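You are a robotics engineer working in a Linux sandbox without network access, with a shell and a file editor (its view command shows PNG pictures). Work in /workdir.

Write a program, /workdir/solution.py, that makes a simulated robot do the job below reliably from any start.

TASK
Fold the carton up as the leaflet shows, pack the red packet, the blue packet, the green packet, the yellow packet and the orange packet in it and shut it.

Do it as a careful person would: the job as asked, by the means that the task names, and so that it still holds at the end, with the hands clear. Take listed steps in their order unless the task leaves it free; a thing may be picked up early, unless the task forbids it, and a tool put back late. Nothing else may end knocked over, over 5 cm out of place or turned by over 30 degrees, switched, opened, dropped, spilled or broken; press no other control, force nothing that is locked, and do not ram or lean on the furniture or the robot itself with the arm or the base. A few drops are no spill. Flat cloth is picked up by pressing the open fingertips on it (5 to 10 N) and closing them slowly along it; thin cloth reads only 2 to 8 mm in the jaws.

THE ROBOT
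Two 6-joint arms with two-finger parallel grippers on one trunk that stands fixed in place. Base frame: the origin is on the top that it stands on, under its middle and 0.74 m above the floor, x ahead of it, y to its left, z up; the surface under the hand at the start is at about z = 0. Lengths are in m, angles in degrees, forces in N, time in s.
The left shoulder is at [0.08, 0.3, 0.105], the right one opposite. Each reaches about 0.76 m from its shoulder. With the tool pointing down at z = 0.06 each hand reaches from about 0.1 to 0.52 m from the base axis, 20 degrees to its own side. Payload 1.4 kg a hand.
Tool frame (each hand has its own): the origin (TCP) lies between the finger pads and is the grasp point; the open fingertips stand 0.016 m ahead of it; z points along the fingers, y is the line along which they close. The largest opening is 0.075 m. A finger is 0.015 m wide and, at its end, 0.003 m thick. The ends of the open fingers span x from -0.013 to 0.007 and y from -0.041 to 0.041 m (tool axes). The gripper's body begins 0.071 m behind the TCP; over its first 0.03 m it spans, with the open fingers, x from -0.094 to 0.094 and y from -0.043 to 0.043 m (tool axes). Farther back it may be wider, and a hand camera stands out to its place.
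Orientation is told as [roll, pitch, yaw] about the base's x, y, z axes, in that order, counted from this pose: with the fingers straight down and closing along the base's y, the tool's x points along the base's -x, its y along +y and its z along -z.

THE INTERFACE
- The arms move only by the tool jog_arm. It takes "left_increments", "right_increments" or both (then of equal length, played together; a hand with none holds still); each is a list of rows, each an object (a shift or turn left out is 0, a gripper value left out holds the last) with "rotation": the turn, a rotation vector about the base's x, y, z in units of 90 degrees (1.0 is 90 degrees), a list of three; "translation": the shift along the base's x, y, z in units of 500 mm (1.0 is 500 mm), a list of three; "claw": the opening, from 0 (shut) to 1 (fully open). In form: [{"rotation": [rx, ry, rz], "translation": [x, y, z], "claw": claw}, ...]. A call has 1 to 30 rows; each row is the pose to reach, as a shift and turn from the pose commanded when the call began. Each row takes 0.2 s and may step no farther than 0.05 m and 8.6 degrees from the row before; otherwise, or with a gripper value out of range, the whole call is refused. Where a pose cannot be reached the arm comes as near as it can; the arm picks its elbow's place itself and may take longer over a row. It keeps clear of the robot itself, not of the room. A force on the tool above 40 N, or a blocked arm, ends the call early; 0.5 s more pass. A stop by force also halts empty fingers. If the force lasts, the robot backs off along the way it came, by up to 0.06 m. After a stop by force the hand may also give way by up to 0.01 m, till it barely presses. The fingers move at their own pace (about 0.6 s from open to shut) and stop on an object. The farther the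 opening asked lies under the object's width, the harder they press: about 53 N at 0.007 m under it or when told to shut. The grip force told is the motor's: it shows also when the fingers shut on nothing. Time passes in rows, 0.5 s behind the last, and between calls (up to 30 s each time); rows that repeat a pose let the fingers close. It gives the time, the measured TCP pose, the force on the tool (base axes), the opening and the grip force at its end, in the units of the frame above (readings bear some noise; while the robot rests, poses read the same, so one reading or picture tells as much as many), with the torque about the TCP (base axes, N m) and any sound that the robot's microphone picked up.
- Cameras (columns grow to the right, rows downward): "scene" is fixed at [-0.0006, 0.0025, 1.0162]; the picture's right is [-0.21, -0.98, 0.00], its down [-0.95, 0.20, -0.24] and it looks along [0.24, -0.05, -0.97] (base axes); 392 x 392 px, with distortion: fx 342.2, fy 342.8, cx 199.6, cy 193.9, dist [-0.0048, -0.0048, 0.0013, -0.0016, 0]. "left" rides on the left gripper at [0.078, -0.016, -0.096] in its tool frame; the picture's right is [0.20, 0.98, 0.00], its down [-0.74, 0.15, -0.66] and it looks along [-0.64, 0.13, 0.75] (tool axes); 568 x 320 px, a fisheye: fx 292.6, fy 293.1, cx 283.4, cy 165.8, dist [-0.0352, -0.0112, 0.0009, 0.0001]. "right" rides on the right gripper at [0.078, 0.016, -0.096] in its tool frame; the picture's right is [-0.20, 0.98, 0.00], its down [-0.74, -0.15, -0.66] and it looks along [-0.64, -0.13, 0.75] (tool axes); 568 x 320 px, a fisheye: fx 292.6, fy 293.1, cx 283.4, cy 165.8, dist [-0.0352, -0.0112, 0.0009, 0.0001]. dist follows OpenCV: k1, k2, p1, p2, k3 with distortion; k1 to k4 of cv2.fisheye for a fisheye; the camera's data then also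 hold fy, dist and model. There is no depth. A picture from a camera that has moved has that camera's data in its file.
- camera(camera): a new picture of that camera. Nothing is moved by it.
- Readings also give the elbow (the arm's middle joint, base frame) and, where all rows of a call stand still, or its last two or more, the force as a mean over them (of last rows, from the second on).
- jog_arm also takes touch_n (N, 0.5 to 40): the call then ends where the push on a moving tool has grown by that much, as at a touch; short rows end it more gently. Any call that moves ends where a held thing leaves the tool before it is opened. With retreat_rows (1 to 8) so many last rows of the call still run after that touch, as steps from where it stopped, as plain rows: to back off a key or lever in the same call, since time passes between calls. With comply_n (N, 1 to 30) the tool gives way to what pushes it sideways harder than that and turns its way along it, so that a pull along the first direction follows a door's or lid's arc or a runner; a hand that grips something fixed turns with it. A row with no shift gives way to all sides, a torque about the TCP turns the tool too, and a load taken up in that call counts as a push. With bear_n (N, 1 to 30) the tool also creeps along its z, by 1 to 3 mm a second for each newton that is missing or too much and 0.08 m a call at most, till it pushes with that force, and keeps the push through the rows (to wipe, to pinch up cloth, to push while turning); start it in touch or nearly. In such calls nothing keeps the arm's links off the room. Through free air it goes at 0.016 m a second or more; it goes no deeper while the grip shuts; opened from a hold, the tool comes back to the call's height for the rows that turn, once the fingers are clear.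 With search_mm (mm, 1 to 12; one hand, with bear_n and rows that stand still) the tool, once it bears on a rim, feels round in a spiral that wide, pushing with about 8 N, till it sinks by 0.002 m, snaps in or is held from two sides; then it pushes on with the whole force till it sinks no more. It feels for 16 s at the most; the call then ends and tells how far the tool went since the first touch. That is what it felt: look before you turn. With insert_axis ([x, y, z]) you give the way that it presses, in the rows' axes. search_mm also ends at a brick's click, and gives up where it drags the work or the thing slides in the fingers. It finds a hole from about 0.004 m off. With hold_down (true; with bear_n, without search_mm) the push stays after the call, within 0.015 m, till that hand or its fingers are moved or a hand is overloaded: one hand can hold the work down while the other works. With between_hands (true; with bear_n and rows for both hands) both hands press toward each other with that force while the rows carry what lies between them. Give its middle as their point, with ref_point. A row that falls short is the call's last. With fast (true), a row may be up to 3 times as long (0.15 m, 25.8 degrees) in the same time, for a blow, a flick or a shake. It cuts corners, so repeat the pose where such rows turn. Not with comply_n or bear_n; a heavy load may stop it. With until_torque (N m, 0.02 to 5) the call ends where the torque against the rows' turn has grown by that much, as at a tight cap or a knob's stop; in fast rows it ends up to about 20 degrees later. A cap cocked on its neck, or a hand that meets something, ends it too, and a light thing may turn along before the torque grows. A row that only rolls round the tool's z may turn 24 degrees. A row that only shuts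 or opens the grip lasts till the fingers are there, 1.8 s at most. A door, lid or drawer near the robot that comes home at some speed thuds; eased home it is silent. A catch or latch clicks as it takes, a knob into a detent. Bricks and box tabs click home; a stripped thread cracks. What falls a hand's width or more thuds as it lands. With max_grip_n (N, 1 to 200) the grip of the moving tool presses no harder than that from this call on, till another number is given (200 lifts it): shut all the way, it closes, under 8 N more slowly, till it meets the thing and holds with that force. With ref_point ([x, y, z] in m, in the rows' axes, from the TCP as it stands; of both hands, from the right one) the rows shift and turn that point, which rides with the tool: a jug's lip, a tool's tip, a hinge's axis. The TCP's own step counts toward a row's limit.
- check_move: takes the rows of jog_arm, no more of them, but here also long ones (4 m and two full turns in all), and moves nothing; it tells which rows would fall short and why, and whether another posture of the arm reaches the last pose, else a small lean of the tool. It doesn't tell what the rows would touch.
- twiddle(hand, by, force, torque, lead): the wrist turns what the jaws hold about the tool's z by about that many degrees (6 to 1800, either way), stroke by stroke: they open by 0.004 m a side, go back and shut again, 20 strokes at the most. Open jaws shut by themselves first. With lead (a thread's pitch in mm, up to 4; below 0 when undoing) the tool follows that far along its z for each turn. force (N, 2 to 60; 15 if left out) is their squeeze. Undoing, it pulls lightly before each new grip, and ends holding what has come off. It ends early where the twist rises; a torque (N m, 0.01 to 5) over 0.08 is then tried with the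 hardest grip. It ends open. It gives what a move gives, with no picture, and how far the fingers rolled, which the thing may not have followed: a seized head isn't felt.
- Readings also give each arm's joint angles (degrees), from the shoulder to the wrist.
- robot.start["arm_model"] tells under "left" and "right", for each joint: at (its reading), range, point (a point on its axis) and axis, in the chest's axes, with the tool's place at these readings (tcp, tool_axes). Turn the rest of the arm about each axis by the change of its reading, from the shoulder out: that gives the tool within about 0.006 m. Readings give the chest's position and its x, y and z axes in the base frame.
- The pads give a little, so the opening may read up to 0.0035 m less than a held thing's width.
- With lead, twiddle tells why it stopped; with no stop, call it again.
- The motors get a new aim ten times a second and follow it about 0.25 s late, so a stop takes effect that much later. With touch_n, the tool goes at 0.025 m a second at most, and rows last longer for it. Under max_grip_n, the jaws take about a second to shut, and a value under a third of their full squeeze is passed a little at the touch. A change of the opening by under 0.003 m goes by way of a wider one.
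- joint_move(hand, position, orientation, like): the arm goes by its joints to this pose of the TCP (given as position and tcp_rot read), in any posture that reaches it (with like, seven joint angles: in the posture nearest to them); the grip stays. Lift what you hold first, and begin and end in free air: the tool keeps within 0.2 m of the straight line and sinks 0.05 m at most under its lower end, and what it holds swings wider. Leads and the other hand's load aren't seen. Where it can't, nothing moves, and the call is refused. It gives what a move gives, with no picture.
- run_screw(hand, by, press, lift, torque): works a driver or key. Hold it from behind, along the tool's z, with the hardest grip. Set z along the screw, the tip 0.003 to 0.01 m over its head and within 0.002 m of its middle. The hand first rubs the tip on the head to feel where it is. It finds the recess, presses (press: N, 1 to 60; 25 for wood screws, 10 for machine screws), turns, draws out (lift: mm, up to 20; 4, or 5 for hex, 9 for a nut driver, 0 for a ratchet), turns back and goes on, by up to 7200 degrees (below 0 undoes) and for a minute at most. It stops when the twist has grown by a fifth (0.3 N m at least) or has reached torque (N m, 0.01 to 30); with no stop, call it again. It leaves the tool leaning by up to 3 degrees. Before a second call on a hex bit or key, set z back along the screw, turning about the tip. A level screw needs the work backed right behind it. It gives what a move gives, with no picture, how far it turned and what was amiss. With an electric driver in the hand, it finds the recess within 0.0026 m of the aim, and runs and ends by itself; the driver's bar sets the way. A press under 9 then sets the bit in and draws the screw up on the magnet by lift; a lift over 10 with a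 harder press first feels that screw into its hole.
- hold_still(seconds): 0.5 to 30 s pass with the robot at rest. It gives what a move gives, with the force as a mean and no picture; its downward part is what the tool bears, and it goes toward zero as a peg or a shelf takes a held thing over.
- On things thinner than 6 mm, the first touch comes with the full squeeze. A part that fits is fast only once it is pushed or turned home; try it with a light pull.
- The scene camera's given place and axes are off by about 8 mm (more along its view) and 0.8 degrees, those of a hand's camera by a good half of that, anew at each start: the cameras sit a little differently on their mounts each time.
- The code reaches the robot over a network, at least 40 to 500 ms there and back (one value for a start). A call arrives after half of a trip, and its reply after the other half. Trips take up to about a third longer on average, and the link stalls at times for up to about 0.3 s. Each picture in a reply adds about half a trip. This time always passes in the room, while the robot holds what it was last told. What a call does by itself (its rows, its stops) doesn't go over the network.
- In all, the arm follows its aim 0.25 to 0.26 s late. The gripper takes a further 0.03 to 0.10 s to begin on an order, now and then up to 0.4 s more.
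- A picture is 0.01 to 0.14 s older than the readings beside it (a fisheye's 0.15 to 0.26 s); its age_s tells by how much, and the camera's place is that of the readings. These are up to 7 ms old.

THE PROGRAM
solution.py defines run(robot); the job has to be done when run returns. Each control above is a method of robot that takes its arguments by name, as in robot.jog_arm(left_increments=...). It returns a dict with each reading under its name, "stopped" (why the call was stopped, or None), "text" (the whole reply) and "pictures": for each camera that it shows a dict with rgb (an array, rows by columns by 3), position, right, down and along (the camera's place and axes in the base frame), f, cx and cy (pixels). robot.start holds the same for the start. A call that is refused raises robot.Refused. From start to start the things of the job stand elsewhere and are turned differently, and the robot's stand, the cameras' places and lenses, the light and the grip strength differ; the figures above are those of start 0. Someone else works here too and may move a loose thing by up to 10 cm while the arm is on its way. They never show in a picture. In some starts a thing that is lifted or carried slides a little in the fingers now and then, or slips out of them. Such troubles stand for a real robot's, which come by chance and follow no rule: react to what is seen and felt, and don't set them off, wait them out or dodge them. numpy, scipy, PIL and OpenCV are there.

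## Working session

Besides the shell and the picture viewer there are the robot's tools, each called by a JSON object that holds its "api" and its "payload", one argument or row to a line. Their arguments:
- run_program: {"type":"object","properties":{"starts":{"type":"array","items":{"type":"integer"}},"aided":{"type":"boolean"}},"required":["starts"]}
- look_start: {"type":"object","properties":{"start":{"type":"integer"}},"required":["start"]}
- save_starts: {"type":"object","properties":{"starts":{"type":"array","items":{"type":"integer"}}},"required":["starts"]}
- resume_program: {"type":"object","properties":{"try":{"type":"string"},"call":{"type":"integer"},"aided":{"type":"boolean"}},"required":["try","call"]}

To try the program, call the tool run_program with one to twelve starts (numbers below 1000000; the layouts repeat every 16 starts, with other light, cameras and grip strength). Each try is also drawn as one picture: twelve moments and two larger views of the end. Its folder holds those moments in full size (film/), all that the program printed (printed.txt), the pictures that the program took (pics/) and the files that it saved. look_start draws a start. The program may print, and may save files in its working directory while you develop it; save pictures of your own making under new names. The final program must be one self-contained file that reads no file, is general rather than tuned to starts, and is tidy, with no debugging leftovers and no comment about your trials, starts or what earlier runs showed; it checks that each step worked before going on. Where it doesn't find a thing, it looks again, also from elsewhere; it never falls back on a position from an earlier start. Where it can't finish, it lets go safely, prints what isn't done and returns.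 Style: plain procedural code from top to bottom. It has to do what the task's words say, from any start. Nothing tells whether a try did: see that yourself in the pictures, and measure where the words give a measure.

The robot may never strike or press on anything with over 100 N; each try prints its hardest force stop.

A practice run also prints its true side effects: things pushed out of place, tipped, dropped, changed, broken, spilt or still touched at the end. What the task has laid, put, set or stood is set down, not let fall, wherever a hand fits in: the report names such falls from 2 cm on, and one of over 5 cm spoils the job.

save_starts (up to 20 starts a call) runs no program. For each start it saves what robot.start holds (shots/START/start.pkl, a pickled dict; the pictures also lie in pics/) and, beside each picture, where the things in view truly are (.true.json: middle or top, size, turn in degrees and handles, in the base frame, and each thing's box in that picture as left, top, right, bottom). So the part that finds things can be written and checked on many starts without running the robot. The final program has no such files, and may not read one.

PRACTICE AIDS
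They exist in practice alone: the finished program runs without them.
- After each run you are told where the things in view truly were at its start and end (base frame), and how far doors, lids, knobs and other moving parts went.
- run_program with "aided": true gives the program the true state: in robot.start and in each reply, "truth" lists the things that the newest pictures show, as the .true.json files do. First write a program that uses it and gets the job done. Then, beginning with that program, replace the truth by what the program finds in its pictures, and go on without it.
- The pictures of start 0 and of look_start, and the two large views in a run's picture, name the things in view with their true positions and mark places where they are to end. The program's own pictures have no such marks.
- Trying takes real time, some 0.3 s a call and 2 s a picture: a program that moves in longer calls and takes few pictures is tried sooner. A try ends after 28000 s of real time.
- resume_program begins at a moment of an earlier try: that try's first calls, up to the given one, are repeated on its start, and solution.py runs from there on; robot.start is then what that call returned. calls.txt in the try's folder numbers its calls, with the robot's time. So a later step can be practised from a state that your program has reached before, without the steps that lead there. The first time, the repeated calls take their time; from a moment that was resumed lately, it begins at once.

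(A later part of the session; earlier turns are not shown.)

View /workdir/v/m.png

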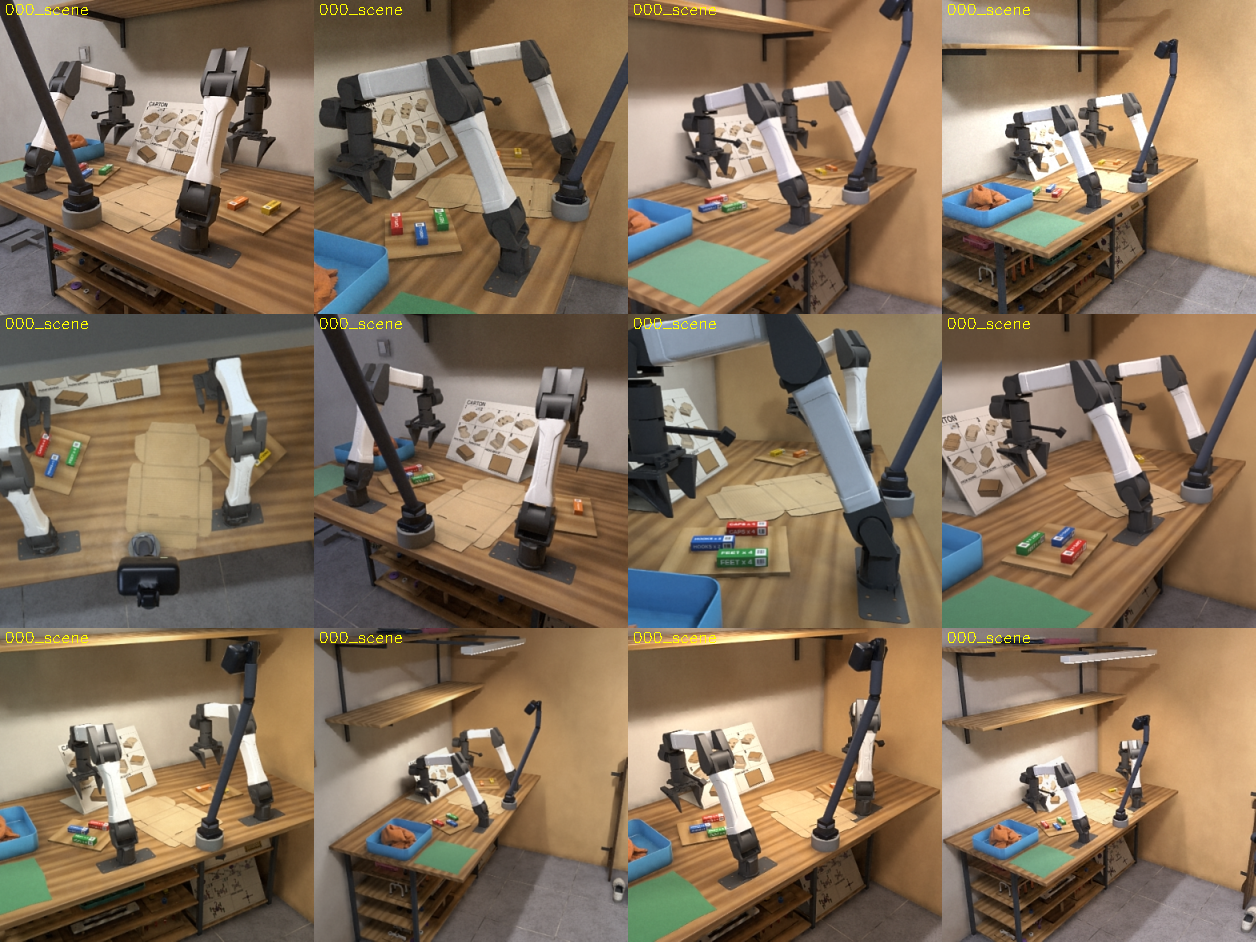

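```bash
cd /workdir && ls && wc -l src/* && cat src/kin.py src/cam.py src/mot.py
```

```text
dev.py
kin0.py
last.sh
local.py
mk.sh
mont.py
pics
runs
shots
sim.py
solution.py
src
start0
t1.py
t10.py
t11.py
t12.py
t13.py
t14.py
t15.py
t16.py
t2.py
t20.py
t21.py
t3.py
t4.py
t5.py
t6.py
t7.py
t8.py
t9.py
tr.py
tr2.py
v
   48 src/cam.py
   46 src/dev0.py
   53 src/dev1.py
   22 src/e1.py
    7 src/e10.py
    9 src/e11.py
    5 src/e12.py
    8 src/e13.py
   11 src/e14.py
    8 src/e15.py
    6 src/e16.py
    7 src/e17.py
    3 src/e18.py
   19 src/e2.py
   21 src/e3.py
   26 src/e4.py
   22 src/e5.py
   32 src/e6.py
   26 src/e7.py
   22 src/e8.py
   15 src/e9.py
  177 src/fold.py
  107 src/kin.py
  107 src/lid.py
  159 src/mot.py
    1 src/off0.py
  967 total
import re

import numpy as np
import cv2
from scipy.spatial.transform import Rotation

HANDS = ('left', 'right')
SIDE = {'left': 1.0, 'right': -1.0}

# ---------------------------------------------------------------- kinematics
DOWN = np.diag([-1.0, 1.0, -1.0])
FLANGE = np.array([[0.0, 0, 1], [0, 1, 0], [-1, 0, 0]])
WRIST_TO_TCP = np.array([0.044, 0.0, 0.1663])
UPPER, FORE, FORE_RISE, WRIST = 0.264, 0.245, 0.06, 0.074
Q_LOW = np.radians([-148, -88, -88, -88, -88, -118])
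Q_HIGH = np.radians([148, 118, 85, 88, 88, 118])


def rx(a):
    c, s = np.cos(a), np.sin(a)
    return np.array([[1, 0, 0], [0, c, -s], [0, s, c]])


def ry(a):
    c, s = np.cos(a), np.sin(a)
    return np.array([[c, 0, s], [0, 1, 0], [-s, 0, c]])


def rz(a):
    c, s = np.cos(a), np.sin(a)
    return np.array([[c, -s, 0], [s, c, 0], [0, 0, 1]])


def turn(vector):
    return cv2.Rodrigues(np.asarray(vector, float))[0]


def turn_vector(R):
    return Rotation.from_matrix(R).as_rotvec()


def frame(R=np.eye(3), p=(0, 0, 0)):
    T = np.eye(4)
    T[:3, :3], T[:3, 3] = R, p
    return T


def inverse(T):
    return frame(T[:3, :3].T, -T[:3, :3].T @ T[:3, 3])


def apply(T, points):
    return np.asarray(points, float) @ T[:3, :3].T + T[:3, 3]


def chain(hand, q):
    """The tool's frame, and a point and the axis of each joint."""
    R = rz(q[0])
    p = np.array([0.06, 0.3 * SIDE[hand], 0.105])
    points, axes = [p], [R[:, 2]]
    for link, rotation, angle, axis in (((0.02, 0, 0), ry, q[1], 1), ((0, 0, UPPER), ry, q[2], 1),
                                        ((FORE, 0, FORE_RISE), ry, q[3], 1), ((WRIST, 0, 0), rz, q[4], 2),
                                        ((0, 0, 0), rx, q[5], 0)):
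        p = p + R @ link
        points.append(p)
        axes.append(R[:, axis])
        R = R @ rotation(angle)
    R = R @ FLANGE
    return frame(R, p + R @ WRIST_TO_TCP), np.array(points), np.array(axes)


def forward(hand, q):
    return chain(hand, q)[0]


def joints_for(hand, T):
    """The joint angles of a tool frame; the elbow's lies outside its range where it is too far."""
    R = T[:3, :3]
    w = T[:3, 3] - R @ WRIST_TO_TCP - (0.06, 0.3 * SIDE[hand], 0.105)
    swing = np.arctan2(w[1], w[0])
    M = rz(-swing) @ R @ FLANGE.T
    pitch = np.arctan2(-M[2, 0], M[0, 0])
    lean = np.arcsin(np.clip(M[1, 0], -1, 1))
    roll = np.arctan2(-M[1, 2], M[1, 1])
    x = np.hypot(w[0], w[1]) - 0.02 - WRIST * np.cos(pitch)
    z = w[2] + WRIST * np.sin(pitch)
    fore = np.hypot(FORE, FORE_RISE)
    bend = np.arccos(np.clip((x * x + z * z - UPPER ** 2 - fore ** 2) / (2 * UPPER * fore), -1, 1))
    shoulder = np.arctan2(x, z) - np.arctan2(fore * np.sin(bend), UPPER + fore * np.cos(bend))
    elbow = bend - np.arctan2(FORE, FORE_RISE) if bend > 0 else -np.pi
    return np.array([swing, shoulder, elbow, pitch - shoulder - elbow, lean, roll])


def joint_room(hand, T):
    """Degrees left to the nearest end of a joint at this tool frame."""
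    q = joints_for(hand, T)
    return np.degrees(min((q - Q_LOW).min(), (Q_HIGH - q).min()))


def joints_read(reply, hand):
    a, s = reply[hand + '_joint angles'], SIDE[hand]
    return np.radians([-s * a[0], a[1], a[3] - 90, a[4], s * (a[5] - 90), -s * a[6]])


def tool_read(reply, hand):
    R = Rotation.from_euler('xyz', reply[hand + '_tcp_rot'], degrees=True).as_matrix() @ DOWN
    return frame(R, reply[hand + '_position'])


# ---------------------------------------------------------------- cameras
def camera_frame(picture):
    R = np.array([picture['right'], picture['down'], picture['along']], float).T
    u, _, vt = np.linalg.svd(R)
    return frame(u @ vt, picture['position'])


def project(picture, points):
    """Pixels of points that are given in the camera's own frame."""
    x, y, z = np.moveaxis(np.asarray(points, float), -1, 0)
    k = picture['dist']
    if picture['model'] == 'fisheye':
        r = np.hypot(x, y) + 1e-12
        t = np.minimum(np.arctan2(r, z), 1.5)
        t2 = t * t
        s = t * (1 + t2 * (k[0] + t2 * (k[1] + t2 * (k[2] + t2 * k[3])))) / r
        u, v = x * s, y * s
    else:
        x, y = x / np.maximum(z, 1e-3), y / np.maximum(z, 1e-3)
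        r2 = np.minimum(x * x + y * y, 2.0)
        s = 1 + r2 * (k[0] + r2 * (k[1] + r2 * k[4]))
        u = x * s + 2 * k[2] * x * y + k[3] * (r2 + 2 * x * x)
        v = y * s + 2 * k[3] * x * y + k[2] * (r2 + 2 * y * y)
    return np.stack([picture['cx'] + picture['f'] * u, picture['cy'] + picture['fy'] * v], -1)


def rays(picture, pixels):
    """Unit rays, in the camera's own frame, through pixels of a hand camera."""
    pixels = np.asarray(pixels, float)
    u = (pixels[..., 0] - picture['cx']) / picture['f']
    v = (pixels[..., 1] - picture['cy']) / picture['fy']
    r, k = np.hypot(u, v) + 1e-12, picture['dist']
    t = r
    for _ in range(6):
        t2 = t * t
        t = r / (1 + t2 * (k[0] + t2 * (k[1] + t2 * (k[2] + t2 * k[3]))))
    return np.stack([u / r * np.sin(t), v / r * np.sin(t), np.cos(t)], -1)


def sample(image, pixels):
    pixels = np.asarray(pixels, np.float32)
    flat = pixels.reshape(-1, 2)
    width = 1024
    flat = np.vstack([flat, np.zeros((-len(flat) % width or width, 2), np.float32)]).reshape(-1, width, 2)
    out = cv2.remap(image, flat, None, cv2.INTER_LINEAR, borderMode=cv2.BORDER_CONSTANT)
    return out.reshape((-1,) + image.shape[2:])[:pixels.size // 2].reshape(pixels.shape[:-1] + image.shape[2:])


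# ---------------------------------------------------------------- moving the soft arms
STIFFNESS = np.array([80.0, 80, 80, 10, 10, 10])
TIP = np.array([0.0015, 0.0, 0.016])
OPENING = 0.075
arms = {hand: {'lead': 1.0} for hand in HANDS}
world = {}


class Trouble(Exception):
    pass


def note(*words):
    pass


def take_reply(reply):
    world['reply'] = reply
    world['heard'] = world.get('heard', '') + str(reply.get('sound', ''))
    for hand in HANDS:
        arms[hand]['read'] = joints_for(hand, tool_read(reply, hand))
    return reply


def tool(hand):
    """Where the tool truly is, by the readings and the calibration."""
    return forward(hand, arms[hand]['read'] + arms[hand]['offset'])


def tip(hand):
    return apply(tool(hand), TIP)


def jacobian(hand, q):
    T, points, axes = chain(hand, q)
    return np.hstack([np.cross(axes, apply(T, TIP) - points), axes]).T


def friction(q):
    """How far each joint trails its aim while it moves."""
    return np.radians([0.45, 0.55 + 0.11 * abs(5.4 + 8.1 * np.sin(q[1])), 1.07, 1.12, 1.0, 0.85])


def blend(A, B, share):
    R = turn(share * turn_vector(B[:3, :3] @ A[:3, :3].T)) @ A[:3, :3]
    return frame(R, apply(A, TIP) * (1 - share) + apply(B, TIP) * share - R @ TIP)


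def apart(A, B):
    return np.linalg.norm(A[:3, 3] - B[:3, 3]), np.degrees(np.linalg.norm(turn_vector(A[:3, :3] @ B[:3, :3].T)))


def take_over(hand):
    """Make the arm's aim known again by sending it to where it stands."""
    arm = arms[hand]
    T = forward(hand, np.clip(arm['read'], Q_LOW + 0.02, Q_HIGH - 0.02))
    angles = Rotation.from_matrix(T[:3, :3] @ DOWN).as_euler('xyz', degrees=True)
    try:
        take_reply(world['robot'].joint_move(hand=hand, position=T[:3, 3].tolist(), orientation=angles.tolist()))
    except world['robot'].Refused as e:
        note('refused', e)
    arm['sent'] = joints_for(hand, T)


def send(tracks, tries=3, **options):
    """Play rows of (joint aims, claw) for one or both hands."""
    rows = {hand: [] for hand in tracks}
    last = {hand: arms[hand]['sent'] for hand in tracks}
    for step in zip(*tracks.values()):
        step = {hand: (np.clip(q, Q_LOW + 0.01, Q_HIGH - 0.01), claw) for hand, (q, claw) in zip(tracks, step)}
        gaps = np.array([apart(forward(hand, last[hand]), forward(hand, step[hand][0])) for hand in tracks])
        parts = int((gaps / (0.045, 8.0)).max()) + 1
        for hand, (q, claw) in step.items():
            rows[hand] += [(last[hand] + (q - last[hand]) * (i + 1) / parts, claw) for i in range(parts)]
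            last[hand] = q
    for first in range(0, len(next(iter(rows.values()))), 30):
        arguments = {}
        for hand in tracks:
            start = forward(hand, arms[hand]['sent'])
            arguments[hand + '_increments'] = []
            for q, claw in rows[hand][first:first + 30]:
                T = forward(hand, q)
                arguments[hand + '_increments'].append({
                    'translation': ((T - start)[:3, 3] / 0.5).tolist(),
                    'rotation': (turn_vector(T[:3, :3] @ start[:3, :3].T) / (np.pi / 2)).tolist(),
                    'claw': float(claw)})
                arms[hand]['sent'] = q
        reply = take_reply(world['robot'].jog_arm(**arguments, **options))
        short = re.search(r'out of reach.*?row (\d+)', reply['text']) or re.search(r'row (\d+).*left the tool', reply['text'])
        if reply['stopped'] or short:
            for hand in tracks:
                take_over(hand)
            if short and tries:
                return send({hand: rows[hand][first + int(short[1]):] for hand in tracks}, tries - 1, **options)
            for hand in tracks:
                arms[hand].update(way=np.zeros(6), aim=tool(hand), force=np.zeros(6))
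            return False
    return True


def pose(T=None, claw=None, force=None, pace=0.02, rows=1, torque=(0, 0, 0), lead=None):
    """One stop on a hand's way: tool frame, claw, the force it bears on with, and the way per row."""
    return dict(aim=T, claw=claw, force=None if force is None else np.r_[force, torque], pace=pace, rows=rows,
                lead=1.0 if lead is None and T is not None else lead)


def move(tight=None, options=None, **ways):
    """Lead the hands through their stops; the k-th stops of both hands are reached together."""
    tracks = {hand: [] for hand in ways}
    ways = {hand: way if isinstance(way, list) else [way] for hand, way in ways.items()}
    for k in range(max(map(len, ways.values()))):
        stops, count = {}, 1
        for hand, way in ways.items():
            stop = dict(way[k] if k < len(way) else pose())
            if stop['force'] is None and stop['aim'] is not None:
                stop['force'] = np.zeros(6)
            stops[hand] = stop = {key: arms[hand][key] if value is None else value for key, value in stop.items()}
            far, turned = apart(arms[hand]['aim'], stop['aim'])
            count = max(count, stop['rows'], int(max(far / stop['pace'], turned / 7.0)) + 1)
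        for hand, stop in stops.items():
            arm = arms[hand]
            before = joints_for(hand, arm['aim'])
            for share in np.arange(1, count + 1) / count:
                q = joints_for(hand, blend(arm['aim'], stop['aim'], share))
                if (q < Q_LOW - 0.03).any() or (q > Q_HIGH + 0.03).any():
                    raise Trouble('the %s arm does not reach there' % hand + str(np.degrees(q)))
                force = arm['force'] * (1 - share) + np.asarray(stop['force']) * share
                arm['way'] = np.clip(arm['way'] + (q - before) / np.radians(0.15), -1, 1)
                lead = arm['way'] * friction(q) * (arm['lead'] * (1 - share) + stop['lead'] * share) + np.radians([0, -0.14, -0.15, 0, 0, 0])
                aim = q - arm['offset'] + lead + jacobian(hand, q).T @ force / STIFFNESS
                tracks[hand].append((aim, arm['claw'] + (stop['claw'] - arm['claw']) * share))
                before = q
            arm.update(aim=stop['aim'], claw=stop['claw'], lead=stop['lead'], force=np.asarray(stop['force'], float))
    for track in tracks.values():
        track.append(track[-1])
    done = send(tracks, **(options or {}))
    if done and tight:
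        settle(list(ways), tight)
    return done


def settle(hands, tolerance):
    """Take out what friction has left between the free hands and their aims."""
    for _ in range(3):
        tracks = {}
        for hand in hands:
            arm = arms[hand]
            if not arm['force'].any() and np.linalg.norm(tip(hand) - apply(arm['aim'], TIP)) > tolerance:
                q = joints_for(hand, arm['aim']) - arm['offset']
                miss = np.clip(q - arm['read'], -0.03, 0.03)
                counts = np.abs(miss) * np.linalg.norm(jacobian(hand, q)[:3], axis=0) > 0.4 * tolerance
                onward = np.sign(miss) * (arm['sent'] - arm['read']) > 0.4 * friction(q)
                aim = np.where(onward, arm['sent'] + miss, q + np.sign(miss) * friction(q) * 0.9)
                arm['way'] = np.where(counts, np.sign(miss), arm['way'])
                tracks[hand] = [(np.where(counts, aim, arm['sent']), arm['claw'])]
        if not tracks or not send(tracks):
            return
```

```bash
cd /workdir && cat src/fold.py src/lid.py
```

```text
# ---------------------------------------------------------------- folding
def other(hand):
    return 'left' if hand == 'right' else 'right'


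def cos_sin(degrees):
    return np.cos(np.radians(degrees)), np.sin(np.radians(degrees))


def spot(site, hand, x, y, z, lean=0, pitch=-10, yaw=0, finger=0):
    """A tool frame from its fingertip in mm; y, lean and finger count toward the hand's own side."""
    s = SIDE[hand]
    for eased in range(0, 30, 2):
        R = site[:3, :3] @ rz(np.radians(s * yaw)) @ rx(np.radians(-s * lean)) @ ry(np.radians(pitch - eased)) @ DOWN
        T = frame(R, apply(site, np.array([x, s * y, z]) / 1000) - R @ (TIP + [0, s * finger / 1000, 0]))
        if joints_for(hand, T)[3] < np.radians(80):
            break
    return T


def hinged(point, axis, degrees):
    """The turn about a line through a point given in mm."""
    R, p = turn(np.radians(degrees) * np.array(axis)), np.array(point) / 1000
    return frame(R, p - R @ p)


def toward(site, hand, x, y, z):
    return site[:3, :3] @ (x, SIDE[hand] * y, z)


def above(T, height=0.065, claw=None):
    return pose(frame(p=(0, 0, max(0, height - apply(T, TIP)[2]))) @ T, claw, pace=0.035)


def raised(hand, height=0.065):
    return [pose(force=(0, 0, 0), rows=2)] * bool(arms[hand]['force'].any()) + [above(arms[hand]['aim'], height)]


def rest(seconds):
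    take_reply(world['robot'].hold_still(seconds=seconds))
    say('rest', ())


def parked(hand):
    return pose(spot(np.eye(4), hand, 270, 230, 100, 15, -15), pace=0.04)


def hold_down(site, hand, x, y, **angles):
    at = lambda z: spot(site, hand, x, y, z, **{'lean': 33, **angles})
    return [pose(at(70), 0, pace=0.04), pose(at(16)), pose(at(5), rows=4), pose(force=(0, 0, -14), rows=3, lead=0)]


def prise(site, hand, x, edge, pitch=-8):
    """Pinch a flat panel's edge against a fingertip on the card, and rock the hand to lift it."""
    at = lambda z, lean: spot(site, hand, x, edge - 69, z, lean, pitch, finger=-37.5)

    def pressed(lean, down, inward, moment, rows):
        T, force = at(3, lean), toward(site, hand, 0, -inward, -down)
        torque = np.cross(T[:3, 1] * -0.034 * SIDE[hand], force) + site[:3, 0] * SIDE[hand] * moment
        return pose(T, force=force, torque=torque, rows=rows, lead=0.2)

    go('down', **{hand: [pose(at(70, 4), 1, pace=0.04), pose(at(16, 4)), pose(at(4, 4), rows=4),
                         pressed(4, 20, 0, -0.1, 4)], other(hand): parked(other(hand))})
    go('pinch', options={'max_grip_n': 13}, **{hand: [pose(claw=0), pose(rows=2)]})
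    go('rock', **{hand: [pressed(0, 24, 3, 0.06, 2), pressed(-8, 24, 3, 0.15, 2)]})
    go('rock', **{hand: [pressed(-21, 24, 3, 0.15, 3)]})
    lifted = world['reply'][hand + '_gripper_width'] > 0.05
    go('prised', options={'max_grip_n': 200},
       **{hand: [pose(claw=1), pose(rows=3), pressed(-21, 15, 0, 0, 1), pose(at(4, -21), rows=2), pose(at(25, -15))]})
    return lifted


def fold_over(site, hand, x, hinge, length, goal, holder, lean=38, pitch=-10):
    """Push a lifted panel over with the outer finger while the other hand holds the card down."""
    at = lambda y, z: spot(site, hand, x, y, z, lean, pitch, finger=37.5)

    def arc(angle):
        c, s = cos_sin(angle)
        back = 9 * np.array(cos_sin(max(angle, 90 - lean)))
        y, z = (hinge + length * c + 1.5 * s, 1.5 + length * s - 1.5 * c) - back
        push = np.interp(angle, (0, 20, 90, goal - 20, goal), (1, 2, 2, 4, 9))
        return pose(at(y, max(z, 2)), force=toward(site, hand, 0, -push * s, push * min(c, 0.5)))

    go('beside', **{hand: [pose(at(hinge + length + 12, 70), 1, pace=0.04), pose(at(hinge + length + 10, 16)),
                           pose(at(hinge + length + 7, 2), force=(0, 0, -2), rows=4)], other(hand): holder})
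    for aa in ((10,), (20, 30), (40, 52, 64), np.linspace(76, goal, 7)):
        go('over', **{hand: [arc(a) for a in aa]})
    rest(3)
    go('off', **{hand: [pose(at(hinge - 0.6 * length, 0.7 * length), rows=3), pose(at(hinge - 0.2 * length, 65), rows=3)]})


def fold_ear(box, hand, end):
    """Take an ear (end -1 in front, 1 behind) loosely between the fingers and twist it round its corner."""
    s = SIDE[hand]

    def at(angle, z=24, askew=0):
        site = box @ hinged((end * 63.2, s * 99, 24), (0, s * 0.05, 1), -end * s * angle)
        return spot(site, hand, end * 100, 99, z, 0, -20, 180 * (end < 0) - end * askew)

    go('ear0', **{hand: [pose(at(0, 65, 20), 0.5), pose(at(0, askew=20))]})
    go('ear1', **{hand: [pose(at(20), 0.06, rows=4)] + [pose(at(a)) for a in range(35, 156, 15)]})
    rest(3)
    go('ear3', **{hand: [pose(at(a)) for a in (135, 115, 95)] + [pose(claw=0.25, rows=2), pose(at(95, 65))]})


def placed(x, y, yaw):
    return frame(rz(np.radians(yaw)), (x, y, 0))


def nose_down(box, degrees):
    return box @ hinged((-66.5, 0, 1.5), (0, -1, 0), degrees)


def between(A, B, share):
    R = turn(share * turn_vector(B[:3, :3] @ A[:3, :3].T)) @ A[:3, :3]
    return frame(R, A[:3, 3] * (1 - share) + B[:3, 3] * share)


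def swing_box(box, goal, midway=None):
    """Take the left wall and slide the box round on its front crease, the lid clear of the table."""
    at = lambda site, z=22: spot(site, 'left', 0, 98, z, 1, -8)
    slide = lambda A, B: [pose(at(nose_down(between(A, B, k), 13))) for k in np.linspace(0, 1, 5)]
    go('take', left=[pose(at(box, 65), 0.5), pose(at(box)), pose(claw=0, rows=3), pose(rows=2)])
    if midway is not None:
        go('crease', left=slide(box, midway) + [pose(at(nose_down(midway, a)), force=(0, 0, -a / 12)) for a in (25, 40, 55)])
        rest(3)
        go('back', left=[pose(at(nose_down(midway, a))) for a in (40, 25)])
        box = midway
    go('swing', left=slide(box, goal) + [pose(at(goal), rows=3)])
    go('let go', left=[pose(claw=0.4, rows=3), pose(at(goal, 65))])


def on_inner(wall, bend, along, off=0):
    """y and z of a point on the inner wall, seen from the side, the front to the left."""
    way = lambda degrees: np.array(cos_sin(degrees))
    return (66.5, 1.5) + 45 * way(wall) + 6.8 * way(wall + min(bend, 90)) + along * way(wall + bend) + off * way(wall + bend - 90)


def crease_front(box):
    """Take the inner wall between the fingers and bend it round one fingertip at the front wall's upper crease."""
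    site = box @ frame(rz(np.pi / 2))

    def at(wall, lean, gap, out=0, lift=0):
        c, s = cos_sin(lean)
        y, z = on_inner(wall, 0, -12, -2 - lift) + out * np.array((s, c))
        return pose(spot(site, 'left', 48, y, z, lean, -15, finger=-gap / 2), gap / 75)

    entry = lambda along: pose(spot(site, 'left', 48, *on_inner(24, 0, along, -4), 52, -15), 0.45)
    go('fork', right=hold_down(site, 'right', -15, 50, lean=42), left=[above(entry(62)['aim'], claw=0.45), entry(62), entry(10), at(28, 48, 26, lift=4)])
    go('twist', left=[at(30, 30, 24), at(22, 5, 24), at(14, -15, 24), at(8, -28, 22)])
    rest(3)
    go('off', left=[at(16, -5, 24), at(22, 10, 30), at(22, 10, 30, 62)])


def roll_front(box):
    """Push the front wall up and the inner wall over the ears, then squeeze the two till the tabs click."""
    site = box @ frame(rz(np.pi / 2))
    at = lambda y, z, lean=25, finger=0: spot(site, 'left', 48, y, z, lean, -10, finger=finger)

    def over(wall, bend, along=31, off=3):
        y, z = on_inner(wall, bend, along, off)
        total = wall + bend
        gap = np.interp(total, (125, 170), (0, 1)) * (np.interp(total, (180, 240), (90, 72)) - y)
        return pose(at(y, z, np.interp(total, (80, 130, 210), (40, 30, 3)), -gap / 2), gap / 75,
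                    force=(0, 0, -np.interp(total, (110, 150, 190, 250), (0, 2, 5, 3))))

    go('behind', left=[over(20, 50, 66, 0), over(20, 50, 60, 24), over(20, 50, off=20)])
    for aa in (((22,55),(35,62),(50,64)),((64,66),(76,70),(84,80)),((86,95),(87,108),(87,120)),((87,135),(88,150)),((89,165),)):
        go('over', left=[over(*a) for a in aa])
    go('squeeze', left=[pose(at(63, 20, 2), 0.17, (0, 0, -4), rows=2)])
    go('squeeze', left=[pose(claw=0.11, rows=3)])
    go('squeeze', left=[pose(claw=0.04, rows=3)])
    rest(2)
    go('open', left=[pose(claw=0.5, rows=3)])
    go('up', left=raised('left',.1))


def facing(box):
    """The carton's frame as the hands work on it from its front (left hand) and its back (right hand)."""
    return box @ frame(rz(np.pi / 2))


def lid_frame(box, wall, lid=0):
    return box @ hinged((66.6, 0, 1.5), (0, -1, 0), wall) @ hinged((111.6, 0, 1.5), (0, -1, 0), lid)


def on_lid(wall, lid, along, off=0):
    """y and z of a point on the lid, seen from the side; off counts outward."""
    way = lambda degrees: np.array(cos_sin(degrees))
    return (66.6, 1.5) + 45 * way(wall) + along * way(wall + lid) + off * way(wall + lid - 90)


def at_front(box, z=22):
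    return spot(facing(box), 'left', 45, 63, z, 0, -5)


def raise_back(box, goal):
    """Tip the tray by its front wall, catch the lid on a finger and push the back wall up against the ears."""
    def behind(site, y, z, lean, gap=75, pitch=0):
        return pose(spot(facing(site), 'right', -25, y, z, lean, pitch, finger=gap / 2), gap / 75)

    tipped = nose_down(goal, 22)
    go('take', left=[pose(at_front(box, 65), 0.5), pose(at_front(box)), pose(claw=0.07, rows=3), pose(rows=2)])
    go('tip', left=[pose(at_front(nose_down(box, 22))), pose(at_front(tipped))], right=behind(tipped, 290, -25, 62))
    go('under', right=behind(tipped, 228, -28, 62))
    go('lower', left=pose(at_front(goal), force=(0, 0, -3), rows=5), right=behind(goal, *on_lid(35, 0, 108), 58))
    go('raise', right=[behind(goal, *on_lid(wall, lid, 104, 2), lean, 50, -15) for wall, lid, lean in ((55, 0, 52), (72, 0, 45), (90, 0, 40), (90, 12, 35))])
    rest(3)
    go('back', right=[behind(goal, *on_lid(wall, 0, along, 2), 45, 60) for wall, along in ((80, 104), (60, 105), (38, 115), (38, 180))])


def fold_wing(box, side):
    """Take a wing (side 1 the carton's left, -1 its right) by its corner and twist it in."""
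    def at(wall, angle, along=205):
        wing = lid_frame(box, wall) @ hinged((173, side * 91.9, 1.5), (side, 0, 0), angle)
        R = wing[:3, :3] @ np.array([[0, 0, -1], [-side, 0, 0], [0, side, 0]])
        return frame(R, apply(wing, np.array([along, side * 123, 1.5]) / 1000) - R @ TIP)

    go('wing0', right=[pose(at(55, 50, 295), 0.7, pace=0.04), pose(at(46, 15, 245)), pose(at(44, 12))])
    go('wing1', right=[pose(at(48, 12), 0, rows=4), pose(rows=2)] + [pose(at(min(40 + a / 3, 60), a)) for a in range(30, 91, 15)])
    go('wing2', right=[pose(at(60, a)) for a in range(100, 161, 15)])
    rest(3)
    go('wing3', right=[pose(at(wall, a)) for wall, a in ((58, 140), (52, 120), (46, 97))] + [pose(claw=0.25, rows=3), pose(at(46, 90, 295))])


def fold_flap(box, wall=44, bent=0):
    def at(wall, bend, out=14):
        y, z = on_lid(wall, 0, 123) + out * np.array(cos_sin(wall + bend))
        return spot(facing(box), 'right', -10, y, z, 90 - wall - bend, -20)

    go('flap0', right=[pose(at(wall, bent, 55), 0.8), pose(at(wall, bent))])
    go('flap1', right=[pose(claw=0, rows=4), pose(rows=2)] + [pose(at(wall - 26 * k, bent + (108 - bent) * k)) for k in np.linspace(0.2, 1, 5)])
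    rest(3)
    go('flap2', right=[pose(at(wall - 22, 75)), pose(at(wall - 12, 55), 0.2, rows=3), pose(at(wall - 2, 35, 20), 0.7), pose(at(wall - 2, 25, 55))])


def insist(hands, tolerance=0.003, most=9):
    """Bear on harder or softer till the loaded hands stand at their aims."""
    for _ in range(3):
        ways = {}
        for hand in hands:
            miss = apply(arms[hand]['aim'], TIP) - tip(hand)
            if np.linalg.norm(miss) > tolerance:
                J = jacobian(hand, arms[hand]['read'])[:3]
                force = arms[hand]['force'][:3] + np.linalg.solve(J / STIFFNESS @ J.T + 0.0003 * np.eye(3), miss)
                ways[hand] = pose(force=force * min(1, most / np.linalg.norm(force)))
        if not ways:
            return
        go('insist', **ways)


def shut(box, flap=58):
    """The right hand brings the lid over and backs the carton; the left tucks the flap in behind the front wall."""
    site = facing(box)

    def lid(wall, angle, along, lean, gap=0, inward=0, down=0, **more):
        T = spot(site, 'right', 0, *on_lid(wall, angle, along, 3), lean, np.interp(wall, (30, 90), (8, -4)), finger=-gap / 2 - 1)
        return pose(T, gap / 75, toward(site, 'right', 0, -inward, -down), **more)

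    def front(y, z, inward=0, down=0, lean=45, **more):
        return pose(spot(site, 'left', 0, y, z, lean, -8), 0, toward(site, 'left', 0, -inward, -down), **more)

    def tuck(angle, bend, off=3, **more):
        y, z = on_lid(90, angle, 123) + 21 * np.array(cos_sin(90 + angle + bend)) + off * np.array(cos_sin(angle + bend))
        return front(-y, z, **more)

    go('ready', right=[lid(45, 0, 185, 35), lid(33, 0, 160, 55), lid(24, 0, 145, 62), lid(27, 0, 100, 62)],
       left=[front(70, 80, lean=55), front(65, 58, lean=55), front(65, 50, lean=55), front(65, 50, 1, 7, 55, lead=0, rows=2)])
    go('up', right=[lid(45, 0, 98, 62), lid(65, 0, 80, 60), lid(85, 0, 60, 55, 0, 1), lid(90, 15, 58, 50, 20, 2)])
    go('over', right=[lid(90, 35, 59, 45, 45, 2, 1), lid(90, 50, 60, 42, 70, 2, 1), lid(90, 63, 60, 42, 75, 3, 1)])
    go('flap', left=[front(70, 55, lean=55), front(100, 65), front(100, 85), tuck(63, flap - 5, 20), tuck(63, flap)],
       right=pose(force=toward(site, 'right', 0, -2, -2), lead=0))
    go('tuck', left=[tuck(63, 75, inward=1, down=1), tuck(63, 95, inward=3)])
    go('tuck', left=[tuck(65, 120, 0, inward=4, lean=50)], right=pose(force=toward(site, 'right', 0, -5, -4)))
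    insist(['left'])
    go('in', left=[tuck(72, 118, 0, inward=4, down=1, lean=50)], right=[lid(90, 72, 61, 39, 75, 4, 3)])
    go('in', left=[tuck(78, 112, 0, inward=4, down=1)], right=[lid(90, 80, 62, 35, 75, 4, 3)])
    go('out', left=front(90, 60), right=lid(90, 82, 62, 35, 75, 0, 3))
    go('shut', right=[lid(90, 85, 63, 33, 75, 0, 4), lid(90, 91, 64, 30, 75, 0, 7)])
    rest(3)
    go('off', right=[lid(90, 85, 55, 30, 75), pose(spot(site, 'right', 0, 80, 90, 30, -8))])
    rest(5)
```

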